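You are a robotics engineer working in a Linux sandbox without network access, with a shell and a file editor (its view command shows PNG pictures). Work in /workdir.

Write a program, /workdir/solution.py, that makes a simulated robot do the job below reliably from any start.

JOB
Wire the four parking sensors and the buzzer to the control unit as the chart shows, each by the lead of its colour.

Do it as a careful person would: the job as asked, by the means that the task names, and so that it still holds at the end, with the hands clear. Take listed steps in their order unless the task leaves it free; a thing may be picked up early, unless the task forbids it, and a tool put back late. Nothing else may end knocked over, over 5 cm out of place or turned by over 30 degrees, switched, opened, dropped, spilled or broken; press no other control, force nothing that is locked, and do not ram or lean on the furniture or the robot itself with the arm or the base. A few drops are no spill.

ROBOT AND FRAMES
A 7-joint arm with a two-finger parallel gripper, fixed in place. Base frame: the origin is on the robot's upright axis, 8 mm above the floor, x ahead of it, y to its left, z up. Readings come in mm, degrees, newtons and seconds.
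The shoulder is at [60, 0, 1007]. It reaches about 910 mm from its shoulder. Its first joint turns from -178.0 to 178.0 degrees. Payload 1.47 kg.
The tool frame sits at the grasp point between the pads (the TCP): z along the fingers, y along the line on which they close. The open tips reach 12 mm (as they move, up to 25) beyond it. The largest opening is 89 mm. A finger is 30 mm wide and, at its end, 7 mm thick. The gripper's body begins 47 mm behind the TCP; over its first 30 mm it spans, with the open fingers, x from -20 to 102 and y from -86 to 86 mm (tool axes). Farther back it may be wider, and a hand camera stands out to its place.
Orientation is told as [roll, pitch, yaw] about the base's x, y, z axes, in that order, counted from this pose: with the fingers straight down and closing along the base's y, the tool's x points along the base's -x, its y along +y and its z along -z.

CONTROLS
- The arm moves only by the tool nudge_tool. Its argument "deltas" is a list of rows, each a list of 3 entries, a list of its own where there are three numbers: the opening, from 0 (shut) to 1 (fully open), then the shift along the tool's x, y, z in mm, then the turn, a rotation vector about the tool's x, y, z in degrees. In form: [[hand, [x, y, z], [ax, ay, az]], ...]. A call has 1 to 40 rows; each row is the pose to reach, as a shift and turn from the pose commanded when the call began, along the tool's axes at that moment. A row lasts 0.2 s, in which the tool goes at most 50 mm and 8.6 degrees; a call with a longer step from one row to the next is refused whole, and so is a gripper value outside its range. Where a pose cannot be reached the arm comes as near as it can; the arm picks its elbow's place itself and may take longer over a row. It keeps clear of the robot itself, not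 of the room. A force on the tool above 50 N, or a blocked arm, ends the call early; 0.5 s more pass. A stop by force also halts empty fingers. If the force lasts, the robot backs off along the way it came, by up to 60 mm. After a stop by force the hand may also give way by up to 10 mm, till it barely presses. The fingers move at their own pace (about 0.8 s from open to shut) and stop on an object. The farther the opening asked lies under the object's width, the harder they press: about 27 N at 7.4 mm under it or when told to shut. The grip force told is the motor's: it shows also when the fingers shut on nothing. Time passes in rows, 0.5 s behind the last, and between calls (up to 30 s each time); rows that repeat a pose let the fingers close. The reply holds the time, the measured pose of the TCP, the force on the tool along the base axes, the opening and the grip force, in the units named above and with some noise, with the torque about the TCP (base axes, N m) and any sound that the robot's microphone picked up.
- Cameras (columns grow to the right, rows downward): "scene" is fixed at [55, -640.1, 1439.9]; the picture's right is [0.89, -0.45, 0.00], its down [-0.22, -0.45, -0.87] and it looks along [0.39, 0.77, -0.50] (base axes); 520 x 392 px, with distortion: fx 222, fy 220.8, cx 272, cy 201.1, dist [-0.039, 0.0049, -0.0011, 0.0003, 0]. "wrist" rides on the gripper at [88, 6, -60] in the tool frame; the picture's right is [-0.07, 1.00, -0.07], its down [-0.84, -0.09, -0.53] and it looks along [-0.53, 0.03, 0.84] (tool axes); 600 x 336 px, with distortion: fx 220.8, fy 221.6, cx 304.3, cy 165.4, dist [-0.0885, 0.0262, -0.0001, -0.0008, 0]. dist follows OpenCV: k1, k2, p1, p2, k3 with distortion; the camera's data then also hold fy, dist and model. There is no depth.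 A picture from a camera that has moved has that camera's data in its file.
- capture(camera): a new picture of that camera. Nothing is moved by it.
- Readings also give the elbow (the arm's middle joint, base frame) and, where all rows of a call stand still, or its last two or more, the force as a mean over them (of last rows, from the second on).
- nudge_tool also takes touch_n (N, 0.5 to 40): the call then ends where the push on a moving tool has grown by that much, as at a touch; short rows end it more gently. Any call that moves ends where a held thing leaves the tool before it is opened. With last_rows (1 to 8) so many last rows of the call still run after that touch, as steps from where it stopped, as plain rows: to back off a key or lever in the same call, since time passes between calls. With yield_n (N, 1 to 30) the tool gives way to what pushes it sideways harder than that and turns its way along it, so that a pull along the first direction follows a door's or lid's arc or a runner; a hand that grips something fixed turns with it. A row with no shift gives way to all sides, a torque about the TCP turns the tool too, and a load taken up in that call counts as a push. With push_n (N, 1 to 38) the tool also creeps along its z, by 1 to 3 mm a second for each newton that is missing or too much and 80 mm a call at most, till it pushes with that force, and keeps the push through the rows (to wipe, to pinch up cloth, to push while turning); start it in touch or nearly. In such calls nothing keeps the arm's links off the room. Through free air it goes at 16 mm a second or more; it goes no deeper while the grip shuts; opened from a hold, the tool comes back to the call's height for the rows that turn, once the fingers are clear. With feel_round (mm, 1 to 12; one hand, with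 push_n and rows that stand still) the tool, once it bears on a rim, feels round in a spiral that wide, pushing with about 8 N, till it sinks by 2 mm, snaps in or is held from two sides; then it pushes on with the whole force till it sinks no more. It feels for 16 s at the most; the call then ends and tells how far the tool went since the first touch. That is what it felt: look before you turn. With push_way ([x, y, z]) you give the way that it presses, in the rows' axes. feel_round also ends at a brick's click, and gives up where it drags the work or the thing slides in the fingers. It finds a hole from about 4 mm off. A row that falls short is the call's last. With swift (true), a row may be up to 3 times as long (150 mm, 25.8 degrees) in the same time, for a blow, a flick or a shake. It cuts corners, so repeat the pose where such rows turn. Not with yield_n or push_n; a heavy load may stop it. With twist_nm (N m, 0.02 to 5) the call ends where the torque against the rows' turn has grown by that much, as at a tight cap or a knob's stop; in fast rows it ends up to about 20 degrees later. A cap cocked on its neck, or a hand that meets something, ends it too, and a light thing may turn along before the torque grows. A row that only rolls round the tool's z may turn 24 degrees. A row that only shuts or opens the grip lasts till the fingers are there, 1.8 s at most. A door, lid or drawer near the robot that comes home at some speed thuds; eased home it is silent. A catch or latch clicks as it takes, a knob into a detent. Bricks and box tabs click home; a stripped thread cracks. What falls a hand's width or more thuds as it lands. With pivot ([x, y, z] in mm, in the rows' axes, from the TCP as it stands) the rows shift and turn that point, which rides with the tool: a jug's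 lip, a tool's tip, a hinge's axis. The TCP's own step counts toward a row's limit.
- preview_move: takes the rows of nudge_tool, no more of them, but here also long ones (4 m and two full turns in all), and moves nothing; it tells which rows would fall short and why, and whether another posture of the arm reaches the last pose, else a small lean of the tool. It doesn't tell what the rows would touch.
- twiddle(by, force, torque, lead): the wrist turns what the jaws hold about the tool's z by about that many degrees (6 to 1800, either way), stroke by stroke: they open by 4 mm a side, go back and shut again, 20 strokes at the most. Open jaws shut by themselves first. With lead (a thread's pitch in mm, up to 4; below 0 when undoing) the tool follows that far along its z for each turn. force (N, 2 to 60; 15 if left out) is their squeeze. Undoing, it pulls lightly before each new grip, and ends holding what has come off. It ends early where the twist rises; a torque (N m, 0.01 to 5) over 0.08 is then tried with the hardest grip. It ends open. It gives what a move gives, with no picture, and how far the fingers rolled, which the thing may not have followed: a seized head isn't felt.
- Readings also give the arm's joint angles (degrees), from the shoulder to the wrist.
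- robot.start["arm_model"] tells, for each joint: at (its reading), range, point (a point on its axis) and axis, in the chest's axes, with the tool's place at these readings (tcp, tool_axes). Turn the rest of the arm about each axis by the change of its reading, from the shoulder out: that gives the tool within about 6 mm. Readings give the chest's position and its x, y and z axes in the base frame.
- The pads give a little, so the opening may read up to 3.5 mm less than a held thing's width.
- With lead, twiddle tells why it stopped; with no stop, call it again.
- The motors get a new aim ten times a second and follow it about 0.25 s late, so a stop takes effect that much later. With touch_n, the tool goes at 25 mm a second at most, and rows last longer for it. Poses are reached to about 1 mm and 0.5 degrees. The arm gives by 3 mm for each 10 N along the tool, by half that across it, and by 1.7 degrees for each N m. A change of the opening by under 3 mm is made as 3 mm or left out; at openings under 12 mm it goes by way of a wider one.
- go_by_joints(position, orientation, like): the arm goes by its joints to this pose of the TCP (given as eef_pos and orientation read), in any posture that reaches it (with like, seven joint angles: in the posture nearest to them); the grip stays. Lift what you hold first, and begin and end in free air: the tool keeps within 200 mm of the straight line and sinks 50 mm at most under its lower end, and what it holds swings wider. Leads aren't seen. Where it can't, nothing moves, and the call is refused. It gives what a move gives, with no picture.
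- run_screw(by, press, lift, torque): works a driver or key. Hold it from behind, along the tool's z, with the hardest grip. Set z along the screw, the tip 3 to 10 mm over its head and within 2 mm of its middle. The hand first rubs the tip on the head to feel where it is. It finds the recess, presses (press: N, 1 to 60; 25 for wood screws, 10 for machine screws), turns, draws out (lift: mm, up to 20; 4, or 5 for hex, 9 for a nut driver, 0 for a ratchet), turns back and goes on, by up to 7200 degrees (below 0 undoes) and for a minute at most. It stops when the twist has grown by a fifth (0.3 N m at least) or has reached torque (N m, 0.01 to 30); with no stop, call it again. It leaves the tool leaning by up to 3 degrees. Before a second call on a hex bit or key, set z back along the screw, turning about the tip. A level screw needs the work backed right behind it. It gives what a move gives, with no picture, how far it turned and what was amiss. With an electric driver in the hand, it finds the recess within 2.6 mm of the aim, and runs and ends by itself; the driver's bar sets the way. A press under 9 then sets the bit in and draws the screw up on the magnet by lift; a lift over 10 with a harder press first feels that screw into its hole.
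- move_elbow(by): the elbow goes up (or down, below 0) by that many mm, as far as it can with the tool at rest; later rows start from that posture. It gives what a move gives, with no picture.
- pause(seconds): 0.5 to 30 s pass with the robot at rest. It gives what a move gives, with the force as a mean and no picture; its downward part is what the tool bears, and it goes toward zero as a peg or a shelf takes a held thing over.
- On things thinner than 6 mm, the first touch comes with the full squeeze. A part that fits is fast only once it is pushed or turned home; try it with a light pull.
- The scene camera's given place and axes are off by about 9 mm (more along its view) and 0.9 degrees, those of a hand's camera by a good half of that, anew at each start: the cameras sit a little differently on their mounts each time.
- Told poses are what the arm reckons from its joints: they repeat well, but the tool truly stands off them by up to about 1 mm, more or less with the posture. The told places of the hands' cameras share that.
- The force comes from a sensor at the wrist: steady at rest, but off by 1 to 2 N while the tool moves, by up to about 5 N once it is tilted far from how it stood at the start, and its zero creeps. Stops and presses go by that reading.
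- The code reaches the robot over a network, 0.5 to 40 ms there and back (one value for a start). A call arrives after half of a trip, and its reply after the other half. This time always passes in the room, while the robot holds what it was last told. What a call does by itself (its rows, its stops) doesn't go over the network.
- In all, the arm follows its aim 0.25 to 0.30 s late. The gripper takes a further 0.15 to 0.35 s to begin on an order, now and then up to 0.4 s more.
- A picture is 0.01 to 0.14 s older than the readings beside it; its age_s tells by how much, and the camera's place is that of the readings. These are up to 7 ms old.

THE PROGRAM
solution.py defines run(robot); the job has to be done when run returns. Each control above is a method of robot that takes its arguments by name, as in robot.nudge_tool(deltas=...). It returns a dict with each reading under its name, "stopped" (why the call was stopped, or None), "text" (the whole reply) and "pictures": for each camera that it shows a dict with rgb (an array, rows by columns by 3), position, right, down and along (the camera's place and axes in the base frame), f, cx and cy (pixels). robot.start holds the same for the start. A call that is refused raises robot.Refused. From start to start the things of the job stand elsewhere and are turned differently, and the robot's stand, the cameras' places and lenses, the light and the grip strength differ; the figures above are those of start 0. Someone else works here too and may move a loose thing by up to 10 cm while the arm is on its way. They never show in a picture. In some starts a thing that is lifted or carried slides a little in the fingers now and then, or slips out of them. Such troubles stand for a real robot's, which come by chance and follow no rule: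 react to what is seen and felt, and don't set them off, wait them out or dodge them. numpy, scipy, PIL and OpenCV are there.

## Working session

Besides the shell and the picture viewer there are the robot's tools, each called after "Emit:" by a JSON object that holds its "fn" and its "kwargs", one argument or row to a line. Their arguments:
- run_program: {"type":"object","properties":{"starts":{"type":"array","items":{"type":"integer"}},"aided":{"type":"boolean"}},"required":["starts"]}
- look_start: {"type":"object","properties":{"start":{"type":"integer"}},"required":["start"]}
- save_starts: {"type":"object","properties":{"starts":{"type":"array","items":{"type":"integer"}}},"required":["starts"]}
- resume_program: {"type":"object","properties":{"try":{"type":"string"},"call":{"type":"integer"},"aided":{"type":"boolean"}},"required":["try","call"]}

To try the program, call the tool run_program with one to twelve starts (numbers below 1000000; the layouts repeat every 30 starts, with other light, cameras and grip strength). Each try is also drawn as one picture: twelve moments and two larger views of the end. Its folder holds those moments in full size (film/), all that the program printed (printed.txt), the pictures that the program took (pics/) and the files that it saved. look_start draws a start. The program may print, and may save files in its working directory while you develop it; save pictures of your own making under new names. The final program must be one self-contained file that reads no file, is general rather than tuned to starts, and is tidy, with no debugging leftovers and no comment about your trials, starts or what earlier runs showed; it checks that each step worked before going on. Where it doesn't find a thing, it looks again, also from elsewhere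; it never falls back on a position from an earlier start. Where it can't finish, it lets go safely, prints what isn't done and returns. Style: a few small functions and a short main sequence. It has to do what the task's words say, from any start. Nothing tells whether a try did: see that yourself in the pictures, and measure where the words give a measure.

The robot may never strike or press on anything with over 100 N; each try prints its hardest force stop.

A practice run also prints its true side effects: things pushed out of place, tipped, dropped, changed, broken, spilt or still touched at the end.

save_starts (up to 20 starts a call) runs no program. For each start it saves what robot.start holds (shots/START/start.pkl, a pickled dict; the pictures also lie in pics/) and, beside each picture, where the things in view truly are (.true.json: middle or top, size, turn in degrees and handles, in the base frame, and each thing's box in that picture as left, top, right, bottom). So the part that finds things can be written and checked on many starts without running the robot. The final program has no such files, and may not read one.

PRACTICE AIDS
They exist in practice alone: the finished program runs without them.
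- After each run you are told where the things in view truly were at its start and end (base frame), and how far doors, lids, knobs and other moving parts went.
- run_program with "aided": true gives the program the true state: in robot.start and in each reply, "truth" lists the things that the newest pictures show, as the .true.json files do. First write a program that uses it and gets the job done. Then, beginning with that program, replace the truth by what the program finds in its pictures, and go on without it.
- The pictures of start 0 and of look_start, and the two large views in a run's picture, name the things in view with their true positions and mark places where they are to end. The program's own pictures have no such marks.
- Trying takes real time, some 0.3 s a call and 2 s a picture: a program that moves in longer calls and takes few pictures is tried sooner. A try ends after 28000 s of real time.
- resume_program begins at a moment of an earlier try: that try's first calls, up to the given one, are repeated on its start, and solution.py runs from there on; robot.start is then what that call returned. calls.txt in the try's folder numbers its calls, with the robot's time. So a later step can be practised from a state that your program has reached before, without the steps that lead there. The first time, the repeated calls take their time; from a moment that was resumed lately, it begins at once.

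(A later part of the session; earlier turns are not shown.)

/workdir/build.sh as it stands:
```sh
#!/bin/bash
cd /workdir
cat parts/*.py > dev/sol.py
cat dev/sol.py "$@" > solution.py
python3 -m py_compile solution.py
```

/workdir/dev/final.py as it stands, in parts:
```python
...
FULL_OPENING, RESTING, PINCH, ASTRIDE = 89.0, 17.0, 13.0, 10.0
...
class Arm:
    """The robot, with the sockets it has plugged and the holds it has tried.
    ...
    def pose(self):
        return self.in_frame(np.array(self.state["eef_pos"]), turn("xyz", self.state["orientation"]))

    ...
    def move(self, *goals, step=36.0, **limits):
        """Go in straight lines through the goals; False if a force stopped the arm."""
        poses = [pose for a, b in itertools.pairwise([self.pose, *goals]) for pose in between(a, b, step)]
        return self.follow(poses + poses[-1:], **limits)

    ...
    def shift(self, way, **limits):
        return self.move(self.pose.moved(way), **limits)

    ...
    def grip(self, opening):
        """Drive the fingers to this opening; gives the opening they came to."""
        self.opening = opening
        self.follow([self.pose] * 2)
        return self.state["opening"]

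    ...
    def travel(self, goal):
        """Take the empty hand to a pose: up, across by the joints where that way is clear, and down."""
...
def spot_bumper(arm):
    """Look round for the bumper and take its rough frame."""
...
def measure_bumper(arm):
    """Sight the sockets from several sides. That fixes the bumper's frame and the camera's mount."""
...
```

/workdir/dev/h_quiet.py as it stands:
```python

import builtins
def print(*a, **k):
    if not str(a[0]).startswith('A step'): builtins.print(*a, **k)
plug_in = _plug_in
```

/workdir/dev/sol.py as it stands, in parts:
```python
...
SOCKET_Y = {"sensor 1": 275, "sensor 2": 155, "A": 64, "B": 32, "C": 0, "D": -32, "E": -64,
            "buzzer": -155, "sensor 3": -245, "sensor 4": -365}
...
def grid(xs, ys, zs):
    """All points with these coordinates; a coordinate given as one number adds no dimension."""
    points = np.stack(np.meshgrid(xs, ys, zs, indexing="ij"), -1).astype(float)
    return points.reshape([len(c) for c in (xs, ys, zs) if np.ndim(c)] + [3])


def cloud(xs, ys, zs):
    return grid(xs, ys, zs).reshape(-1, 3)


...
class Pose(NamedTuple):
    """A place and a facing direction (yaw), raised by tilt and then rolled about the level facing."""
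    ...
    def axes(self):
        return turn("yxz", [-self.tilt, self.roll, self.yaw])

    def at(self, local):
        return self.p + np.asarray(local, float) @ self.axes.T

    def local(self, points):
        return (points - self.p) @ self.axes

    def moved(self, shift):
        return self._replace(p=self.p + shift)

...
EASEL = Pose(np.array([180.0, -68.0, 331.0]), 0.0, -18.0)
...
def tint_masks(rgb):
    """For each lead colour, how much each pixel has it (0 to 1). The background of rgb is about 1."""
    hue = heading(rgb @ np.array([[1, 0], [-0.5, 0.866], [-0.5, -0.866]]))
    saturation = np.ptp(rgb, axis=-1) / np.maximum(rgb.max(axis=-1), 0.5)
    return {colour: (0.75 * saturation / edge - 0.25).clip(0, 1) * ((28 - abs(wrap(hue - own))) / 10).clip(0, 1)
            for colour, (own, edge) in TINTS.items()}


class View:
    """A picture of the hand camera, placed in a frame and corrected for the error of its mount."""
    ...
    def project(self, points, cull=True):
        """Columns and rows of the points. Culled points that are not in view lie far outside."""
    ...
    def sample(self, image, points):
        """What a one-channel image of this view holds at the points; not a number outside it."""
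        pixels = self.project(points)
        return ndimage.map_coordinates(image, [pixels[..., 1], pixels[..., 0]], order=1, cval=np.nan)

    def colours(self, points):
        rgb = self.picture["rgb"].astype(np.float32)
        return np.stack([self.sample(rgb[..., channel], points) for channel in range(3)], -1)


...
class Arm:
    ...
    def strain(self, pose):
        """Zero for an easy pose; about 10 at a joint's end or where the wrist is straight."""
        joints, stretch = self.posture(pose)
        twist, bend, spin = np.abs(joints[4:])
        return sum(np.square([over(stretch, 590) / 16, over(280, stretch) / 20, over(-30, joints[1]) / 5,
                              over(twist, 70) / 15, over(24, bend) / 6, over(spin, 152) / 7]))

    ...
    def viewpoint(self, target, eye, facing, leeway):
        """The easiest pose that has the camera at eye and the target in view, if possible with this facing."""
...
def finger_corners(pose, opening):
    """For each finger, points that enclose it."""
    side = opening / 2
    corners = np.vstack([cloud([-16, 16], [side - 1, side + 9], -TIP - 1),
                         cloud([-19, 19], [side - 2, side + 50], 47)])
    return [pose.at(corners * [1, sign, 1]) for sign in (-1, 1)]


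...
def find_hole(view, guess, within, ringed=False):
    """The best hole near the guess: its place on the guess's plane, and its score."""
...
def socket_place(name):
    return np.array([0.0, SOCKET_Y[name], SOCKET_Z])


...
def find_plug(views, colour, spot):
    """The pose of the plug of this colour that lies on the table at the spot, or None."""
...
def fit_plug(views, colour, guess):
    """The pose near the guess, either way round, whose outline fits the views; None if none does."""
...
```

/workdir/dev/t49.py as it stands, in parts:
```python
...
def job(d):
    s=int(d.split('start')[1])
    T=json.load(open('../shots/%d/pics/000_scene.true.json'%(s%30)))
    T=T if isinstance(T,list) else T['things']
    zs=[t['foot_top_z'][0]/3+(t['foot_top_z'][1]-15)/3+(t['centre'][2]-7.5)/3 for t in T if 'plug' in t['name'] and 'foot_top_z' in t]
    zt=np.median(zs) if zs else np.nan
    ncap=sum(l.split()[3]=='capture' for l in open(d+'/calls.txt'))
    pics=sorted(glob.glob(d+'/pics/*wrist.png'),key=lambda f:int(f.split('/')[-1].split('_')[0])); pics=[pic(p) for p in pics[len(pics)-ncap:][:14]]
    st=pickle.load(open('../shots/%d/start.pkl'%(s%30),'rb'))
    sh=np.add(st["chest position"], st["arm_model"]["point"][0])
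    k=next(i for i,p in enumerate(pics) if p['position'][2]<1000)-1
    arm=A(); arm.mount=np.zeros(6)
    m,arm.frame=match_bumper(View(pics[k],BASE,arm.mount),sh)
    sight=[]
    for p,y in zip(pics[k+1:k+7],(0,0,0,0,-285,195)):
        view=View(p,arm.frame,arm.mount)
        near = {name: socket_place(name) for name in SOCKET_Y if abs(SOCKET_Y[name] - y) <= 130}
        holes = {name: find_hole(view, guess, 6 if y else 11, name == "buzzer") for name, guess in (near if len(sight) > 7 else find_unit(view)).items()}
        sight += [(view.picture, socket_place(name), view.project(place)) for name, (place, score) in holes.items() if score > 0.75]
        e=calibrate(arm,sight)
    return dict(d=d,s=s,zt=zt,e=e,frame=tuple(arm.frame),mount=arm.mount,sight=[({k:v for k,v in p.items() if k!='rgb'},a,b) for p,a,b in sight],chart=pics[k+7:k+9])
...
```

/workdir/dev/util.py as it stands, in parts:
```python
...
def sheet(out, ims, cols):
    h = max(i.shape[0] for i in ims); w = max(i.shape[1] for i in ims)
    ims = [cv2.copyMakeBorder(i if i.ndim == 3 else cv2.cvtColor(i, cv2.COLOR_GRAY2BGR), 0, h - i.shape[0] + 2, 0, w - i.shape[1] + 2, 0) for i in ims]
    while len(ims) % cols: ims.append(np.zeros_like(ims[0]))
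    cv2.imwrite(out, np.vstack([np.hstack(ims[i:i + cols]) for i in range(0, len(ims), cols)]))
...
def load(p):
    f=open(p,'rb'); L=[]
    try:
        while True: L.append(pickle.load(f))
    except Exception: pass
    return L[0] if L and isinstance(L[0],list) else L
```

```bash
cd /workdir/dev; cat > t50.py <<'EOF'
import sys; from util import *
import sol; from sol import *
R=pickle.load(open('cal2.pkl','rb'))
def fit(r,z=None,w=3,focal=False):
    f0=Pose(*r['frame']); S=r['sight']
    def errors(v):
        fr=Pose(f0.p+v[:3],f0.yaw+v[3])
        px=[View(dict(p,f=p['f']*(1+v[10]/100),fy=p['fy']*(1+v[10]/100)),fr,v[4:10]).project(a)-b for p,a,b in S]
        return np.r_[np.ravel(px),v[4:10]/[10,10,12,1.2,1.2,1.2],v[10]*(0.5 if focal else 100),0 if z is None else w*(fr.p[2]-z)]
    ft=least_squares(errors,np.r_[np.full(4,.5),r['mount'],0],loss='soft_l1',f_scale=.8)
    v=ft.x; cov=np.linalg.inv(ft.jac.T@ft.jac)
    return Pose(f0.p+v[:3],f0.yaw+v[3]),v[4:],ft.fun[:-8].reshape(-1,2),np.sqrt(np.diag(cov))
if __name__=='__main__':
  for r in R:
    if r['s'] in (324,234,84,64,322,127,22):
        for z,fo in ((None,0),(r['zt'],0),(None,1),(r['zt'],1)):
            f,m,res,sd=fit(r,z,focal=fo)
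            print(r['s'],z is not None,fo,f.p.round(1),round(f.yaw,2),m.round(1),'e %.2f'%abs(res).mean(),sd[:3].round(1))
        if r['s']==324:
            f,m,res,sd=fit(r,r['zt']); print(res.round(1).T)
            for p,a,b in r['sight'][::5]: print(p['position'],p['along'],p['age_s'])
EOF
python3 t50.py
```

```text
64 False 0 [509.5 485.2 743.9] 51.74 [ 1.6  3.3  6.8 -0.2  0.2 -0.3  0. ] e 0.15 [0.4 0.4 0.8]
64 True 0 [510.  485.6 742.5] 51.7 [ 0.6  1.2  7.8 -0.5  0.4 -0.2  0. ] e 0.28 [0.4 0.4 0.7]
64 False 1 [509.5 485.2 743.8] 51.74 [ 1.6  3.3  6.3 -0.1  0.2 -0.4  0.3] e 0.15 [0.4 0.4 0.8]
64 True 1 [510.  485.6 742.5] 51.7 [ 0.6  1.5  6.3 -0.4  0.4 -0.3  0.8] e 0.28 [0.4 0.4 0.7]
127 False 0 [534.  354.1 735.6] 38.74 [ 2.9 -3.2 -0.6 -0.4 -0.3 -0.2  0. ] e 0.28 [0.5 0.5 0.9]
127 True 0 [533.8 353.9 736.1] 38.76 [ 3.1 -2.5 -1.  -0.3 -0.4 -0.3 -0. ] e 0.28 [0.4 0.4 0.3]
127 False 1 [534.  354.1 735.6] 38.74 [ 2.9 -3.2 -0.7 -0.4 -0.3 -0.2  0. ] e 0.28 [0.5 0.5 0.9]
127 True 1 [533.8 353.9 736.1] 38.76 [ 3.1 -2.6 -0.8 -0.3 -0.4 -0.3 -0.1] e 0.28 [0.4 0.4 0.3]
22 False 0 [ 572.6 -255.9  734.2] -49.66 [-2.3 -0.1  3.3 -0.4 -0.8 -0.   0. ] e 0.11 [0.5 0.4 0.7]
22 True 0 [ 572.6 -255.9  734.2] -49.66 [-2.3 -0.1  3.3 -0.4 -0.8 -0.   0. ] e 0.11 [0.4 0.4 0.3]
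22 False 1 [ 572.6 -255.9  734.2] -49.66 [-2.2 -0.1  2.8 -0.4 -0.8 -0.   0.2] e 0.11 [0.5 0.4 0.7]
22 True 1 [ 572.6 -255.9  734.2] -49.66 [-2.3 -0.1  2.8 -0.4 -0.8 -0.   0.2] e 0.11 [0.4 0.4 0.3]
322 False 0 [ 573.3 -255.9  732.6] -49.63 [ 5.  -0.1 -3.1  0.2  0.3  0.1 -0. ] e 0.15 [0.4 0.5 1. ]
322 True 0 [ 573.1 -255.4  734. ] -49.62 [ 7.1  0.2 -4.1  0.  -0.2 -0.1 -0. ] e 0.21 [0.4 0.5 0.4]
322 False 1 [ 573.3 -255.9  732.6] -49.63 [ 5.  -0.1 -2.9  0.2  0.3  0.1 -0.1] e 0.15 [0.4 0.6 1. ]
322 True 1 [ 573.1 -255.4  734. ] -49.62 [ 7.1  0.1 -3.6 -0.  -0.1 -0.1 -0.2] e 0.21 [0.4 0.5 0.4]
84 False 0 [541.8 319.6 749.3] 38.96 [ 2.1  7.   3.3 -0.   0.4  0.6  0. ] e 0.09 [0.4 0.4 0.8]
84 True 0 [542.1 319.8 748.4] 38.94 [ 1.7  5.6  3.9 -0.2  0.6  0.7  0. ] e 0.16 [0.4 0.4 0.4]
84 False 1 [541.9 319.6 749.3] 38.96 [ 2.1  7.1  2.9 -0.   0.4  0.6  0.2] e 0.09 [0.4 0.4 0.8]
84 True 1 [542.1 319.8 748.3] 38.94 [ 1.7  5.7  3.  -0.2  0.6  0.7  0.4] e 0.16 [0.4 0.4 0.4]
234 False 0 [541.5 318.9 747.8] 38.97 [ 1.8  7.2 -0.5 -0.2 -0.4  0.1 -0. ] e 0.09 [0.5 0.4 1. ]
234 True 0 [541.4 318.8 748.1] 38.98 [ 2.   7.8 -0.7 -0.1 -0.4  0.  -0. ] e 0.11 [0.4 0.4 0.3]
234 False 1 [541.5 318.9 747.8] 38.97 [ 1.8  7.2 -0.3 -0.2 -0.4  0.1 -0.1] e 0.09 [0.6 0.4 1. ]
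234 True 1 [541.4 318.8 748.1] 38.98 [ 1.9  7.7 -0.4 -0.1 -0.4  0.  -0.2] e 0.11 [0.4 0.4 0.3]
324 False 0 [543.3 320.5 741. ] 38.91 [-0.3 -4.3  8.7 -0.3  0.3 -0.3  0. ] e 0.18 [0.5 0.4 1. ]
324 True 0 [542.3 320.  743.9] 38.99 [ 1.5 -0.3  6.7  0.3 -0.  -0.4 -0. ] e 0.42 [0.6 0.5 1.3]
324 False 1 [543.3 320.5 741. ] 38.92 [-0.2 -4.1  7.6 -0.2  0.3 -0.3  0.6] e 0.18 [0.6 0.4 1. ]
324 True 1 [542.2 320.  743.9] 38.99 [ 1.5 -0.3  6.8  0.3 -0.  -0.4 -0.1] e 0.42 [0.6 0.5 1.3]
[[ 0.7  0.7  0.7  0.7  0.8 -0.8 -0.5 -0.3 -0.2 -0.2 -0.5 -0.5 -0.5 -0.6
  -0.5  0.3  0.2  0.1  0.1  0.1  0.6  0.6  0.9 -1.1 -0.9]
 [-0.5 -0.5 -0.5 -0.5 -0.5  0.5  0.5  0.5  0.6  0.8 -0.3 -0.3 -0.2 -0.3
  -0.2  0.4  0.2  0.1  0.   0.   0.1  0.2  0.1  0.   0.1]]
[414.9, 204.4, 929.4] [0.6698, 0.5552, -0.4932] 0.028
[348.1, 313.1, 928.5] [0.9089, 0.0243, -0.4163] 0.032
[444.9, 211.1, 966.6] [0.3475, 0.6299, -0.6945] 0.034
[506.8, 160.0, 899.5] [0.1122, 0.8977, -0.4261] 0.031
[600.3, 6.2, 916.9] [0.6449, 0.5694, -0.5098] 0.046
```

```bash
cd /workdir/dev; cat > t51.py <<'EOF'
import sys; from util import *
import sol; from sol import *
sol.note=lambda *a: print('   ',*[np.round(x,2) if not isinstance(x,str) else x for x in a])
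R=pickle.load(open('cal2.pkl','rb')); r=[r for r in R if r['s']==324][0]
d=r['d']; ncap=sum(l.split()[3]=='capture' for l in open(d+'/calls.txt'))
pics=sorted(glob.glob(d+'/pics/*wrist.png'),key=lambda f:int(f.split('/')[-1].split('_')[0])); pics=[pic(p) for p in pics[len(pics)-ncap:][:16]]
f=Pose(*r['frame'])
T=json.load(open('../shots/324/pics/000_scene.true.json')); T=T if isinstance(T,list) else T['things']
P=[f.local(np.array(t['centre'])) for t in T if 'plug' in t['name']]
ims=[]
for k in (2,3,4,5,6,7,12,13,14):
    v=View(pics[k],f,r['mount'])
    im=cv2.resize(u8(pics[k]['rgb'][...,::-1].astype(float),.8),None,fx=1,fy=1)
    for p in P:
        u=v.project(p); cv2.circle(im,tuple(map(int,u.round())),2,(255,0,255),-1)
    ims.append(im)
sheet('../v/a.png',ims,3)
views=[View(pics[k],f,r['mount']) for k in (12,13,14)]
for c,p in zip('red red yellow yellow green green'.split(),P):
    print(c,p.round(1)); 
    try: print(fit_plug(views,c,find_plug(views,c,p*[1,1,0]).moved(5*Z)))
    except Exception as e: print(e)
EOF
python3 t51.py
```

```text
red [-149.4  -78.    15. ]
    find 0.81 0.75
    fit 0.03 [-1.4834e+02 -7.4440e+01  8.9000e+00 -8.5980e+01 -2.3700e+00 -4.8800e+00
 -1.0000e-02]
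    fit 0.03 [-1.4834e+02 -7.4500e+01  8.9100e+00 -8.5390e+01 -2.8200e+00 -4.8100e+00
 -6.0000e-02]
Pose(p=array([-148.33656921,  -74.49919628,    8.90533146]), yaw=np.float64(-85.39227648668873), tilt=np.float64(-2.82068269821816), roll=0.0)
red [-61.6 -87.1  15. ]
    find 0.74 0.6
    fit 0.17 [-6.1440e+01 -8.5020e+01  8.2800e+00  2.6557e+02  1.1500e+00  1.6800e+00
 -2.5000e-01]
'NoneType' object has no attribute 'moved'
yellow [-84.2  44.2  15. ]
    find 0.81 0.66
    fit 0.03 [-8.367e+01  4.796e+01  1.005e+01 -9.294e+01 -4.000e-02  4.799e+01
  1.700e-01]
    fit 0.03 [-83.68  47.97  10.27 -93.     0.92  47.27   0.16]
Pose(p=array([-83.67553723,  47.96801745,  10.26807764]), yaw=np.float64(-92.99545731852736), tilt=np.float64(0.9164197183380562), roll=0.0)
yellow [ -8.3 112.7  15. ]
    find 0.84 0.65
    fit 0.04 [  -8.21  115.47   11.22 -113.49    1.59   13.37    0.25]
    fit 0.03 [  -8.32  115.56   11.82 -113.11    0.66   10.66    0.27]
Pose(p=array([ -8.32160017, 115.56477803,  11.81888471]), yaw=np.float64(-113.11468700529085), tilt=np.float64(0.6612216190392711), roll=0.0)
green [ -70.3 -206.1   15. ]
    find 0.8 0.56
    fit 0.07 [ -75.15 -197.38   12.52   70.73   13.51   41.62   -0.3 ]
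    fit 0.09 [ -75.17 -197.58   12.43   69.34   13.01   51.56   -0.23]
Pose(p=array([ -75.16950561, -197.5809138 ,   12.43306262]), yaw=np.float64(69.3391648807301), tilt=np.float64(13.006744771227648), roll=0.0)
green [ -40.1 -162.3   15. ]
    find 0.2 0.0
'NoneType' object has no attribute 'moved'
```

View /workdir/v/a.png

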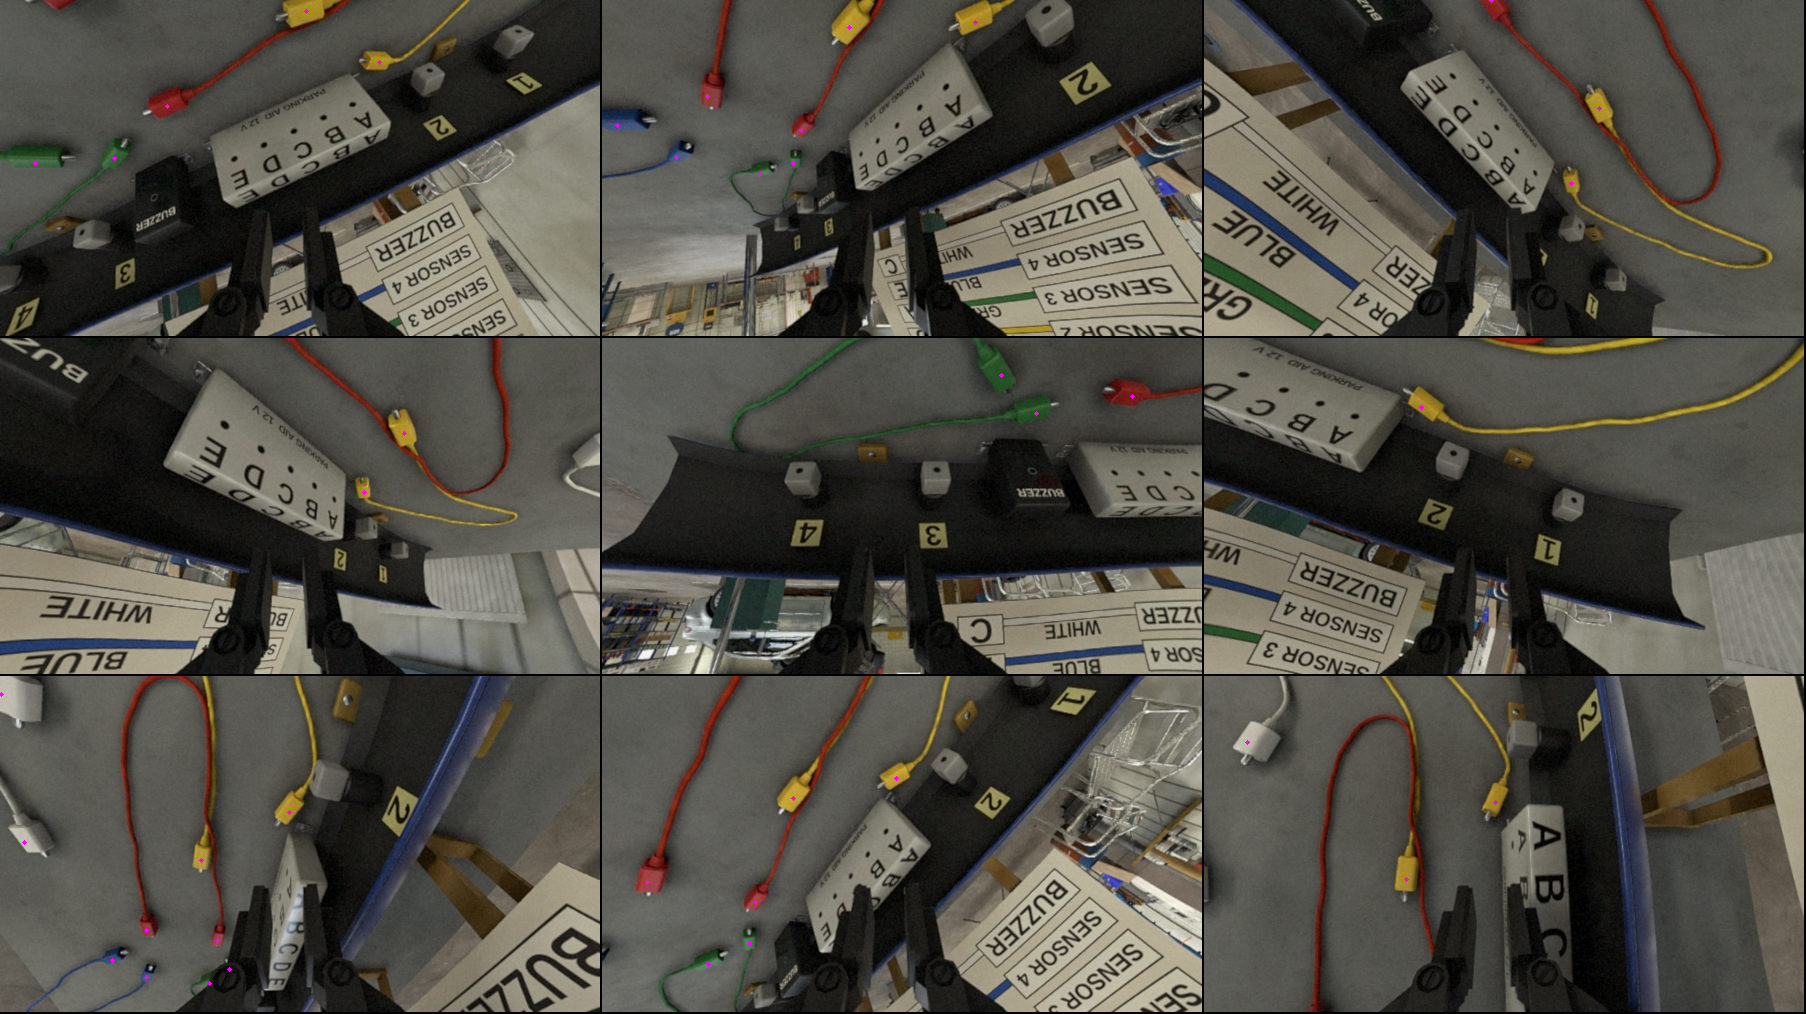

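```bash
cd /workdir/dev; cat > t52.py <<'EOF'
import sys; from util import *
import sol; from sol import *
np.set_printoptions(suppress=True,linewidth=200)
R=pickle.load(open('cal2.pkl','rb'))
def fit(r,z=None,free=(),drop=None,pw=1):
    f0=Pose(*r['frame']); S=r['sight']
    pos=[]; [pos.append(p['position']) for p,_,_ in S if p['position'] not in pos]
    S=[s for s in S if pos.index(s[0]['position'])!=drop]
    W=np.array([0.02 if k in free else 100 for k in ('f','cx','cy','k1','fy')])
    def errors(v):
        fr=Pose(f0.p+v[:3],f0.yaw+v[3])
        px=[View(dict(p,f=p['f']*(1+v[10]/100),fy=p['fy']*(1+v[10]/100+v[14]/100),cx=p['cx']+v[11],cy=p['cy']+v[12],dist=np.add(p['dist'],[v[13]/100,0,0,0,0])),fr,v[4:10]).project(a)-b for p,a,b in S]
        return np.r_[np.ravel(px),pw*v[4:10]/[10,10,12,1.2,1.2,1.2],v[10:]*W,0 if z is None else 30*(fr.p[2]-z)]
    ft=least_squares(errors,np.r_[np.full(4,.5),r['mount'],np.zeros(5)])
    v=ft.x
    return Pose(f0.p+v[:3],f0.yaw+v[3]),v[4:],ft.fun[:-12].reshape(-1,2)
if __name__=='__main__':
  for r in R:
    if r['s'] in (324,):
        for kw in [{},dict(pw=.1),dict(z=r['zt']),*[dict(free=(k,)) for k in ('f','cx','cy','k1','fy')],dict(free=('f','cx','cy','k1','fy')),*[dict(drop=k) for k in range(6)]]:
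            f,m,res=fit(r,**kw)
            print(r['s'],kw,f.p.round(1),round(f.yaw,2),m.round(1),'e %.2f'%abs(res).mean())
        print(fit(r)[2].round(1).T);print(fit(r,z=r['zt'])[2].round(1).T)
EOF
python3 t52.py
```

```text
324 {} [543.2 320.5 741. ] 38.92 [-0.2 -4.3  8.7 -0.3  0.3 -0.3  0.   0.  -0.  -0.   0. ] e 0.19
324 {'pw': 0.1} [543.3 320.5 740.9] 38.92 [-0.5 -4.8  8.9 -0.4  0.4 -0.3  0.   0.  -0.  -0.   0. ] e 0.18
324 {'z': np.float64(748.1666666666667)} [540.7 319.2 748.2] 39.11 [ 3.8  5.3  3.8  1.  -0.4 -0.6 -0.   0.  -0.  -0.  -0. ] e 0.94
324 {'free': ('f',)} [543.5 320.5 740.8] 38.92 [ 0.1 -3.7  4.2 -0.1  0.2 -0.4  2.4  0.  -0.   0.   0. ] e 0.18
324 {'free': ('cx',)} [543.2 320.5 741.1] 38.92 [ 0.2 -4.2  8.6 -0.3  0.5 -0.3  0.   1.1 -0.   0.   0. ] e 0.19
324 {'free': ('cy',)} [543.3 320.5 741. ] 38.93 [-0.3 -4.5  9.   0.1  0.3 -0.3  0.   0.  -1.5  0.   0. ] e 0.18
324 {'free': ('k1',)} [543.2 320.5 741. ] 38.92 [-0.2 -4.3  8.7 -0.3  0.3 -0.3  0.   0.  -0.  -0.   0. ] e 0.19
324 {'free': ('fy',)} [543.3 320.5 741. ] 38.92 [-0.1 -4.4  8.7 -0.3  0.3 -0.3  0.   0.  -0.   0.   0.2] e 0.18
324 {'free': ('f', 'cx', 'cy', 'k1', 'fy')} [543.4 320.6 740.8] 38.93 [ 1.  -3.7  1.9  0.1  0.7 -0.3  3.3  2.8 -0.7  1.1  0.3] e 0.16
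324 {'drop': 0} [543.  320.5 741.4] 38.95 [ 0.2 -3.6  8.4 -0.2  0.2 -0.4  0.   0.  -0.  -0.   0. ] e 0.19
324 {'drop': 1} [542.8 319.9 741.8] 38.95 [ 0.4 -2.9  8.   0.   0.2 -0.3  0.   0.  -0.   0.  -0. ] e 0.17
324 {'drop': 2} [543.2 320.6 740.7] 38.92 [-0.  -4.2  8.9 -0.2  0.3 -0.3  0.   0.  -0.   0.  -0. ] e 0.20
324 {'drop': 3} [543.8 320.6 740.4] 38.95 [-0.1 -3.4  9.7  0.   0.2 -0.4  0.   0.  -0.  -0.   0. ] e 0.15
324 {'drop': 4} [543.3 320.6 741. ] 39.13 [-0.5 -4.6  8.8 -0.4  0.4 -0.5  0.  -0.  -0.   0.   0. ] e 0.12
324 {'drop': 5} [543.3 320.4 741.1] 38.83 [-0.  -4.4  8.4 -0.3  0.2 -0.3  0.   0.  -0.  -0.   0. ] e 0.16
[[ 0.  -0.   0.  -0.   0.1 -0.2 -0.2 -0.2 -0.2 -0.3 -0.1  0.   0.1  0.   0.   0.1  0.   0.  -0.1 -0.2  0.5  0.9  0.7 -0.8 -0.3]
 [-0.2 -0.2 -0.1 -0.1 -0.1  0.2  0.1  0.1  0.1  0.2 -0.1 -0.   0.2  0.1  0.1 -0.2 -0.2 -0.2 -0.3 -0.3  0.1  0.2  0.2  0.   0.3]]
[[ 1.8  1.7  1.7  1.6  1.7 -1.5 -1.1 -0.7 -0.5 -0.3 -1.  -1.3 -1.4 -1.5 -1.4  0.8  0.5  0.4  0.4  0.6  0.9  0.3  1.1 -1.5 -1.8]
 [-0.9 -1.  -1.  -1.1 -1.1  0.8  1.   1.1  1.3  1.5 -0.5 -0.8 -0.9 -1.  -0.9  1.3  1.   0.7  0.4  0.4  0.1  0.1 -0.1  0.  -0.3]]
```

```bash
cd /workdir; cat > dev/h_tmp.py <<'EOF'

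def _run(robot):
    arm = Arm(robot); arm.grip(RESTING)
    spot_bumper(arm); measure_bumper(arm)
    print(arm.frame.p.round(1), round(arm.frame.yaw, 2), arm.mount.round(1))
    def touch(pose, way):
        arm.travel(pose)
        arm.shift(way, step=2, touch_n=3)
        a, f = arm.pose.p, arm.force
        print('touch', a.round(1), f.round(1), (arm.state['stopped'] or '')[:90])
        arm.move(pose)
    for x, y in ((-180, 60), (-130, -260), (-160, 260)):
        touch(Pose(np.array([x, y, 45.]), 0.), -30 * Z)
    touch(Pose(np.array([-35, 16, 75.]), 0.), 30 * X)
    for _ in range(2):
        measure_bumper(arm)
        print(arm.frame.p.round(1), round(arm.frame.yaw, 2), arm.mount.round(1))
EOF
./build.sh dev/h_log.py dev/h_quiet.py dev/h_tmp.py
```

```text
(no output)
```

Emit:
{"fn": "run_program", "kwargs": {
  "starts": [324,234]
}}

```text
start 324: the program ran to its end; ended at 153 s after 88 calls; force stops 0; side effects: none; picture: runs/041_start324/film.png
truly, at the start (base frame, mm): red lead middle [408.0, 307.0, 753.0]; red plug middle [476.0, 166.0, 756.0], turned -142.0 degrees; red plug middle [550.0, 214.0, 756.0], turned -155.0 degrees; yellow lead middle [340.0, 441.0, 751.0]; yellow plug middle [450.0, 302.0, 756.0], turned 134.0 degrees; yellow plug middle [466.0, 403.0, 756.0], turned -18.0 degrees; green lead middle [727.0, 45.0, 751.0]; green plug middle [618.0, 116.0, 756.0], turned -10.0 degrees; green plug middle [614.0, 169.0, 756.0], turned 24.0 degrees; blue lead middle [508.0, -85.0, 750.0]; blue plug middle [481.0, 75.0, 756.0], turned -17.0 degrees; blue plug middle [539.0, 66.0, 756.0], turned -13.0 degrees; white lead middle [179.0, 328.0, 751.0]; white plug middle [332.0, 198.0, 756.0], turned -159.0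 degrees; white plug middle [278.0, 309.0, 756.0], turned -47.0 degrees
truly, at the end (base frame, mm): red lead middle [408.0, 307.0, 753.0]; red plug middle [476.0, 166.0, 756.0], turned -142.0 degrees; red plug middle [550.0, 214.0, 756.0], turned -166.0 degrees; yellow lead middle [340.0, 441.0, 751.0]; yellow plug middle [450.0, 302.0, 756.0], turned 132.0 degrees; yellow plug middle [466.0, 403.0, 756.0], turned -53.0 degrees; green lead middle [727.0, 45.0, 751.0]; green plug middle [618.0, 116.0, 756.0], turned -10.0 degrees; green plug middle [614.0, 169.0, 756.0], turned 24.0 degrees; blue lead middle [508.0, -85.0, 750.0]; blue plug middle [481.0, 75.0, 756.0], turned -17.0 degrees; blue plug middle [539.0, 66.0, 756.0], turned -13.0 degrees; white lead middle [179.0, 328.0, 751.0]; white plug middle [332.0, 198.0, 756.0], turned -159.0 degrees; white plug middle [278.0, 309.0, 756.0], turned -47.0 degrees
[543.1 320.5 741.2] 38.96 [-0.1 -3.9  8.6 -0.2  0.3 -0.4]
touch [-179.4   60.9   31.5] [0.1 0.1 0.7] stopped in row 10: the force on the tool changed by as much as was asked; the commanded po
touch [-130.7 -260.7   31.3] [ 0.1 -0.2  0.3] stopped in row 9: the force on the tool changed by as much as was asked; the commanded pos
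touch [-159.6  259.1   34.1] [-0.4 -0.5  1.2] stopped in row 8: the force on the tool changed by as much as was asked; the commanded pos
touch [-17.2  16.   75.2] [ 0.1 -0.1  0.3] stopped in row 12: the force on the tool changed by as much as was asked; the commanded po
[542.6 320.  742.5] 38.99 [ 0.2 -2.9  7.2 -0.2  0.3 -0.4]
[542.3 319.8 742.3] 38.99 [-0.3 -1.3  7.3  0.3  0.4 -0.3]
clock 152 {} 115 s 9 cpu 203 MB

start 234: the program ran to its end; ended at 165 s after 89 calls; force stops 0; side effects: none; picture: runs/041_start234/film.png
truly, at the start (base frame, mm): red lead middle [408.0, 307.0, 753.0]; red plug middle [476.0, 166.0, 756.0], turned -142.0 degrees; red plug middle [550.0, 214.0, 756.0], turned -155.0 degrees; yellow lead middle [340.0, 441.0, 751.0]; yellow plug middle [450.0, 302.0, 756.0], turned 134.0 degrees; yellow plug middle [466.0, 403.0, 756.0], turned -18.0 degrees; green lead middle [727.0, 45.0, 751.0]; green plug middle [618.0, 116.0, 756.0], turned -10.0 degrees; green plug middle [614.0, 169.0, 756.0], turned 24.0 degrees; blue lead middle [508.0, -85.0, 750.0]; blue plug middle [481.0, 75.0, 756.0], turned -17.0 degrees; blue plug middle [539.0, 66.0, 756.0], turned -13.0 degrees; white lead middle [179.0, 328.0, 751.0]; white plug middle [332.0, 198.0, 756.0], turned -159.0 degrees; white plug middle [278.0, 309.0, 756.0], turned -47.0 degrees
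truly, at the end (base frame, mm): red lead middle [408.0, 307.0, 753.0]; red plug middle [476.0, 166.0, 756.0], turned -142.0 degrees; red plug middle [550.0, 214.0, 756.0], turned -155.0 degrees; yellow lead middle [340.0, 442.0, 751.0]; yellow plug middle [450.0, 302.0, 756.0], turned 131.0 degrees; yellow plug middle [466.0, 403.0, 756.0], turned -54.0 degrees; green lead middle [727.0, 45.0, 751.0]; green plug middle [618.0, 116.0, 756.0], turned -10.0 degrees; green plug middle [614.0, 169.0, 756.0], turned 24.0 degrees; blue lead middle [508.0, -85.0, 750.0]; blue plug middle [481.0, 75.0, 756.0], turned -17.0 degrees; blue plug middle [539.0, 66.0, 756.0], turned -13.0 degrees; white lead middle [179.0, 328.0, 751.0]; white plug middle [332.0, 198.0, 756.0], turned -159.0 degrees; white plug middle [278.0, 309.0, 756.0], turned -47.0 degrees
[541.9 318.8 747.7] 38.91 [ 1.1  7.1 -0.3 -0.2 -0.3  0.1]
touch [-180.6   60.1   25.6] [-0.  -0.2  0.4] stopped in row 12: the force on the tool changed by as much as was asked; the commanded po
touch [-129.9 -259.9   25.3] [0.  0.4 0.7] stopped in row 13: the force on the tool changed by as much as was asked; the commanded po
touch [-159.3  259.8   25.5] [0.1 0.  0.6] stopped in row 12: the force on the tool changed by as much as was asked; the commanded po
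touch [-14.9  15.9  75.6] [-0.3 -0.4  0.2] stopped in row 13: the force on the tool changed by as much as was asked; the commanded po
[541.7 318.3 749. ] 38.83 [ 0.6  7.7 -1.1 -0.3 -0.3  0.2]
[541.9 318.8 748.5] 38.87 [ 1.2  7.7 -0.7 -0.2 -0.4  0.1]
clock 164 {} 123 s 10 cpu 203 MB
```

```bash
cd /workdir/dev; cat > t53.py <<'EOF'
import sys; from util import *
import sol; from sol import *
from t52 import fit,R
for s in map(int,sys.argv[1:]):
    r=[r for r in R if r['s']==s][0]
    d=r['d']; ncap=sum(l.split()[3]=='capture' for l in open(d+'/calls.txt'))
    pics=sorted(glob.glob(d+'/pics/*wrist.png'),key=lambda f:int(f.split('/')[-1].split('_')[0]))
    f=Pose(*r['frame']); S=[]; info=[]
    for k,fn in enumerate(pics[len(pics)-ncap:][:160]):
        p=pic(fn); v=View(p,f,r['mount']); n=0
        for name in SOCKET_Y:
            if name=='buzzer': continue
            w=socket_place(name)-v.p
            if w[0]/np.linalg.norm(w)<0.45 or np.linalg.norm(w)>330: continue
            pl,sc=find_hole(v,socket_place(name),7)
            if sc>0.93: S.append(({k:x for k,x in p.items() if k!='rgb'},socket_place(name),v.project(pl))); n+=1
        if n: info.append((k,n,v.p.round(),(v.axes@[-.07,-.53,.84]).round(2),v.axes[:,0].round(1)))
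    r2=dict(r,sight=S)
    for kw in ({},dict(z=r['zt']),dict(free=('f','cx','cy','k1','fy')),dict(z=r['zt'],free=('f','cx','cy','k1','fy'))):
        fr,m,res=fit(r2,**kw); print(s,len(S),kw,fr.p.round(1),round(fr.yaw,2),m.round(1),'e %.2f'%abs(res).mean())
    if s==324:
      ra,rb=fit(r2)[2],fit(r2,z=r['zt'])[2]; i=0
      for k,n,p,z,x in info[:40]:
        print(k,n,p,z,x,ra[i:i+n].mean(0).round(1),rb[i:i+n].mean(0).round(1)); i+=n
    pickle.dump(r2,open('ba%d.pkl'%s,'wb'))
EOF
python3 t53.py 324 234 322
```

```text
324 158 {} [541.7 319.4 744.9] 38.99 [ 1.1 -0.1  5.5  0.2  0.  -0.4 -0.  -0.   0.  -0.   0. ] e 0.51
324 158 {'z': np.float64(748.1666666666667)} [541.1 318.7 748.1] 38.94 [ 1.3  2.   3.5  0.4  0.  -0.4 -0.  -0.   0.  -0.  -0. ] e 0.88
324 158 {'free': ('f', 'cx', 'cy', 'k1', 'fy')} [541.6 319.3 745.1] 38.98 [ 0.7  0.2  6.1  0.1 -0.1 -0.3 -0.2 -0.9  0.9 -0.2  0.1] e 0.48
324 158 {'z': np.float64(748.1666666666667), 'free': ('f', 'cx', 'cy', 'k1', 'fy')} [540.9 318.5 748.1] 38.94 [ 0.7  2.1  5.9  0.3 -0.2 -0.4 -0.9 -1.5  0.4 -0.3 -0.2] e 0.79
2 7 [-167.   -8.  181.] [ 0.48  0.17 -0.85] [0.2 0.9 0.4] [ 1.1 -0.5] [1.8 0.1]
3 5 [-151.  114.  180.] [ 0.48 -0.28 -0.83] [0.7 0.7 0.2] [-0.7  1. ] [-0.7  2.2]
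4 6 [-141.  -24.  217.] [ 0.43 -0.19 -0.88] [-0.7  0.6 -0.4] [-0.3 -0.4] [-1.1 -0.5]
5 5 [-124.  -98.  151.] [ 0.48  0.28 -0.82] [-0.7  0.7 -0.1] [0.8 0.6] [0.9 1.7]
6 4 [-148. -280.  168.] [ 0.46 -0.03 -0.88] [-0.  1.  0.] [0.9 0.1] [0.9 0.8]
7 6 [-161.  188.  164.] [ 0.53 -0.12 -0.83] [-0.3  0.9 -0.2] [-1.3  0.3] [-2.   0.9]
13 6 [-149.  116.  208.] [ 0.42  0.18 -0.89] [0.6 0.6 0.5] [ 0.4 -0.3] [ 1. -0.]
17 1 [-136. -121.  206.] [ 0.07 -0.01 -0.99] [ 0.9 -0.5  0.1] [-0.7  0.2] [-0.9  1. ]
18 1 [-242. -194.  207.] [ 0.57  0.27 -0.77] [ 0.6 -0.7  0.3] [-0.2 -0.6] [ 0.5 -1.5]
19 1 [-136. -265.  207.] [ 0.09  0.61 -0.79] [ 0.8 -0.5 -0.2] [-0.4  1.8] [-1.7 -0.1]
20 1 [-199. -295.  115.] [ 0.07  0.21 -0.97] [-1.   0.3  0.1] [-0.   0.3] [0.1 0.9]
24 2 [-151. -203.  207.] [ 0.5   0.33 -0.8 ] [ 0.8 -0.5  0.4] [ 0.2 -0.5] [ 1.  -1.1]
26 1 [-146. -281.  114.] [ 0.15  0.15 -0.97] [-0.7  0.7  0.1] [-0.4 -0.4] [-0.3 -0.5]
29 1 [-176.  -78.  205.] [ 0.08 -0.01 -0.99] [ 0.9 -0.5  0.1] [-1.1  0.3] [-1.3  1.2]
31 1 [-178. -222.  207.] [-0.09  0.65 -0.75] [ 1.  -0.  -0.1] [-0.4  1.3] [-0.4 -0.6]
32 1 [-294. -208.  118.] [ 0.17  0.11 -0.98] [-0.6  0.8  0.1] [0.4 0.4] [-0.4  0.5]
36 6 [-149.  117.  206.] [ 0.43  0.18 -0.88] [0.6 0.6 0.5] [ 0.5 -0.5] [ 1.  -0.2]
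40 1 [-136. -121.  205.] [ 0.07 -0.   -0.99] [ 0.9 -0.5  0.1] [-0.6  0.3] [-0.8  1.1]
41 1 [-242. -194.  207.] [ 0.57  0.28 -0.77] [ 0.6 -0.7  0.3] [-0.1 -0.6] [ 0.6 -1.5]
42 1 [-137. -265.  207.] [ 0.1   0.6  -0.79] [ 0.8 -0.5 -0.2] [-0.5  1.9] [-1.8 -0. ]
43 1 [-199. -296.  115.] [ 0.07  0.21 -0.97] [-1.   0.3  0.1] [-0.   0.6] [0.2 1.2]
47 2 [-150. -204.  207.] [ 0.5   0.33 -0.8 ] [ 0.8 -0.5  0.4] [ 0.2 -0.5] [ 1.  -1.1]
49 2 [-147. -281.  114.] [ 0.15  0.15 -0.97] [-0.7  0.7  0.1] [0.  0.2] [0.3 0.6]
53 2 [-230.  -77.  206.] [ 0.05 -0.2  -0.97] [-0.5  0.9 -0.1] [-0.4  0.3] [-1.2 -0.3]
54 3 [-121. -151.  206.] [-0.01 -0.03 -1.  ] [-1.  -0.3  0.1] [ 0.2 -0.3] [ 0.9 -0.7]
55 3 [-154.   25.  124.] [ 0.   -0.11 -0.99] [1.  0.1 0.1] [-0.3 -0.2] [-0.9  0.7]
58 1 [-176.  -79.  206.] [ 0.07 -0.01 -0.99] [ 0.9 -0.5  0.1] [-0.8 -0.1] [-0.9  0.8]
60 1 [-178. -221.  208.] [-0.09  0.65 -0.75] [ 1.  -0.  -0.1] [-1.   1.3] [-1.1 -0.6]
61 1 [-293. -208.  119.] [ 0.16  0.1  -0.98] [-0.6  0.8  0.1] [0.6 0.4] [-0.3  0.5]
65 6 [-150.  115.  208.] [ 0.42  0.18 -0.88] [0.6 0.6 0.5] [ 0.3 -0.5] [ 0.9 -0.2]
70 2 [-150. -204.  207.] [ 0.5   0.33 -0.8 ] [ 0.8 -0.5  0.4] [-0.  -0.4] [ 0.7 -0.9]
75 5 [-153.  -86.  205.] [ 0.09 -0.2  -0.97] [-0.5  0.9 -0.2] [-0.4  0.1] [-0.7 -0.2]
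77 3 [-60.  16. 126.] [ 0.14 -0.12 -0.98] [ 1.  -0.1  0.2] [-0.5 -0.5] [-0.9  0.1]
80 1 [-136. -122.  206.] [ 0.08 -0.   -0.99] [ 0.9 -0.5  0.1] [-0.5  0.2] [-0.8  1. ]
81 1 [-242. -195.  207.] [ 0.57  0.28 -0.77] [ 0.6 -0.7  0.3] [-0.2 -0.6] [ 0.6 -1.5]
82 1 [-137. -266.  207.] [ 0.09  0.61 -0.78] [ 0.8 -0.5 -0.2] [-0.2  1.5] [-1.5 -0.5]
86 2 [-229.  -77.  205.] [ 0.05 -0.2  -0.97] [-0.5  0.9 -0.1] [-0.7  0.4] [-1.5 -0.1]
87 3 [-122. -150.  205.] [-0.01 -0.04 -0.99] [-1.  -0.3  0.1] [-0.2 -0.6] [ 0.4 -1. ]
88 3 [-155.   26.  123.] [-0.   -0.12 -0.99] [1.  0.1 0.1] [-0.2 -0.3] [-0.9  0.7]
92 2 [-149. -161.  207.] [ 0.59  0.18 -0.78] [ 0.6 -0.7  0.4] [ 0.5 -1.1] [ 1.5 -1.6]
234 78 {} [541.7 319.  747.6] 38.92 [ 2.4  7.  -0.2 -0.2 -0.5  0.  -0.  -0.  -0.  -0.   0. ] e 0.17
234 78 {'z': np.float64(748.1666666666667)} [541.6 318.8 748.2] 38.92 [ 2.3  7.6 -0.5 -0.1 -0.5 -0.  -0.  -0.  -0.   0.   0. ] e 0.20
234 78 {'free': ('f', 'cx', 'cy', 'k1', 'fy')} [541.6 318.9 747.7] 38.93 [ 1.7  7.1 -0.5 -0.2 -0.6  0.   0.1 -0.8 -0.1 -0.   0.1] e 0.14
234 78 {'z': np.float64(748.1666666666667), 'free': ('f', 'cx', 'cy', 'k1', 'fy')} [541.5 318.7 748.2] 38.93 [ 1.6  7.4 -0.4 -0.1 -0.6 -0.  -0.1 -0.9 -0.2 -0.1  0.1] e 0.16
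322 89 {} [ 572.9 -255.6  733.3] -49.62 [ 6.   0.1 -3.9  0.1  0.  -0.  -0.  -0.  -0.  -0.  -0. ] e 0.19
322 89 {'z': np.float64(734.1666666666666)} [ 572.7 -255.6  734.2] -49.63 [ 6.   0.8 -4.5  0.2  0.  -0.  -0.   0.  -0.  -0.  -0. ] e 0.26
322 89 {'free': ('f', 'cx', 'cy', 'k1', 'fy')} [ 572.9 -255.6  733.4] -49.62 [ 6.1 -0.3 -3.4  0.3  0.  -0.  -0.2 -0.1 -1.1 -0.  -0. ] e 0.18
322 89 {'z': np.float64(734.1666666666666), 'free': ('f', 'cx', 'cy', 'k1', 'fy')} [ 572.7 -255.5  734.2] -49.63 [ 6.9  0.2 -2.6  0.4  0.1 -0.1 -0.7  1.2 -1.6 -0.   0.1] e 0.24
```

```bash
cd /workdir/dev; cat > t54.py <<'EOF'
import sys; from util import *
import sol; from sol import *
from multiprocessing import Pool
cv2.setNumThreads(1)
R=pickle.load(open('cal2.pkl','rb')); F={r['s']%30:Pose(*r['frame']) for r in R}
class Rb: pass
def job(a):
    s,cfg=a
    rb=Rb(); rb.start=pickle.load(open('../shots/%d/start.pkl'%s,'rb')); arm=Arm(rb)
    p0=rb.start['pictures']['wrist']; h0=arm.pose
    ax=h0.axes.T@np.array([p0[k] for k in ('right','down','along')]).T
    arm.frame=F[s%30]; ok=[]; px=[]; st=[]
    tgt,eye0,jit,lee=cfg
    for i in range(8):
        eye=eye0+arm.dice.uniform(-1,1,3)*jit
        h=arm.viewpoint(tgt,eye,0,lee); st.append(arm.strain(h))
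        A=arm.frame.axes@h.axes@ax
        p=dict(p0,position=arm.frame.at(h.at(arm.camera)),right=A[:,0],down=A[:,1],along=A[:,2])
        v=View(p,arm.frame,np.zeros(6),finger_corners(h,17))
        pts=EASEL.at(cloud(0,300-np.arange(COL-116,COL+136,6),60-np.arange(ROW[0]-26,ROW[1]+13,6)))
        ok.append(np.isfinite(v.sample(v.hidden,pts)).all())
    return np.mean(ok),p0['f'],max(st)
r=[r for r in R if r['s']==306][0]
v=View(r['chart'][0],Pose(*r['frame']),r['mount'])
sh=v.colours(EASEL.at(grid(0, range(300, -220, -1), range(60, -230, -1)))).swapaxes(0, 1)
cv2.imwrite('../v/a.png',u8(sh[...,::-1],1))
sh=np.nan_to_num(sh / np.nanmedian(sh[50:240, 100:440], axis=(0, 1)), nan=1.0)
M=np.array([cv2.minMaxLoc(cv2.blur(mask, (180, 9)))[3] for mask in tint_masks(sh).values()]); COL=M[0,0]; ROW=M[[0,3],1]
if __name__=='__main__':
    print(M.tolist(), EASEL.at([0,300-COL,60-ROW.mean()+7]))
    S=[s for s in range(40) if s%30 in F]
    for cfg in eval(sys.argv[1]):
        with Pool(2) as P: o=np.array(P.map(job,[(s,cfg) for s in S]))
        print(cfg,'mean %.2f'%o[:,0].mean(),'strain %.1f'%o[:,2].max(),[(S[i],round(o[i,0],2),int(o[i,1])) for i in o[:,0].argsort()[:6]])
EOF
time python3 t54.py "[([150,-30,260],[-170,-20,380],[30,70,30],50),([150,-30,290],[-170,-20,380],[30,70,30],50),([150,-30,310],[-170,-20,380],[30,70,30],20),([150,-30,290],[-170,-20,380],[30,70,30],10),([150,-30,310],[-190,-20,420],[30,70,30],10)]" | sed 's/np.float64//g'
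```

```text
[[301, 60], [301, 104], [301, 147], [301, 191]] [161.92250583 -69.         275.3631938 ]
([150, -30, 260], [-170, -20, 380], [30, 70, 30], 50) mean 0.32 strain 9.2 [(2, (0.0), 240), (9, (0.0), 265), (32, (0.0), 283), (8, (0.12), 264), (20, (0.12), 257), (21, (0.12), 298)]
([150, -30, 290], [-170, -20, 380], [30, 70, 30], 50) mean 0.64 strain 3.3 [(21, (0.0), 298), (9, (0.25), 265), (24, (0.25), 247), (32, (0.25), 283), (36, (0.25), 252), (17, (0.38), 274)]
([150, -30, 310], [-170, -20, 380], [30, 70, 30], 20) mean 0.54 strain 5.7 [(9, (0.0), 265), (32, (0.0), 283), (17, (0.12), 274), (21, (0.12), 298), (19, (0.12), 313), (30, (0.12), 302)]
([150, -30, 290], [-170, -20, 380], [30, 70, 30], 10) mean 0.71 strain 5.2 [(32, (0.0), 283), (21, (0.25), 298), (36, (0.25), 252), (9, (0.38), 265), (30, (0.38), 302), (24, (0.38), 247)]
([150, -30, 310], [-190, -20, 420], [30, 70, 30], 10) mean 0.82 strain 13.7 [(21, (0.0), 298), (32, (0.25), 283), (36, (0.25), 252), (9, (0.5), 265), (30, (0.5), 302), (17, (0.62), 274)]
real	0m56.354s
user	1m48.922s
sys	0m0.271s
```

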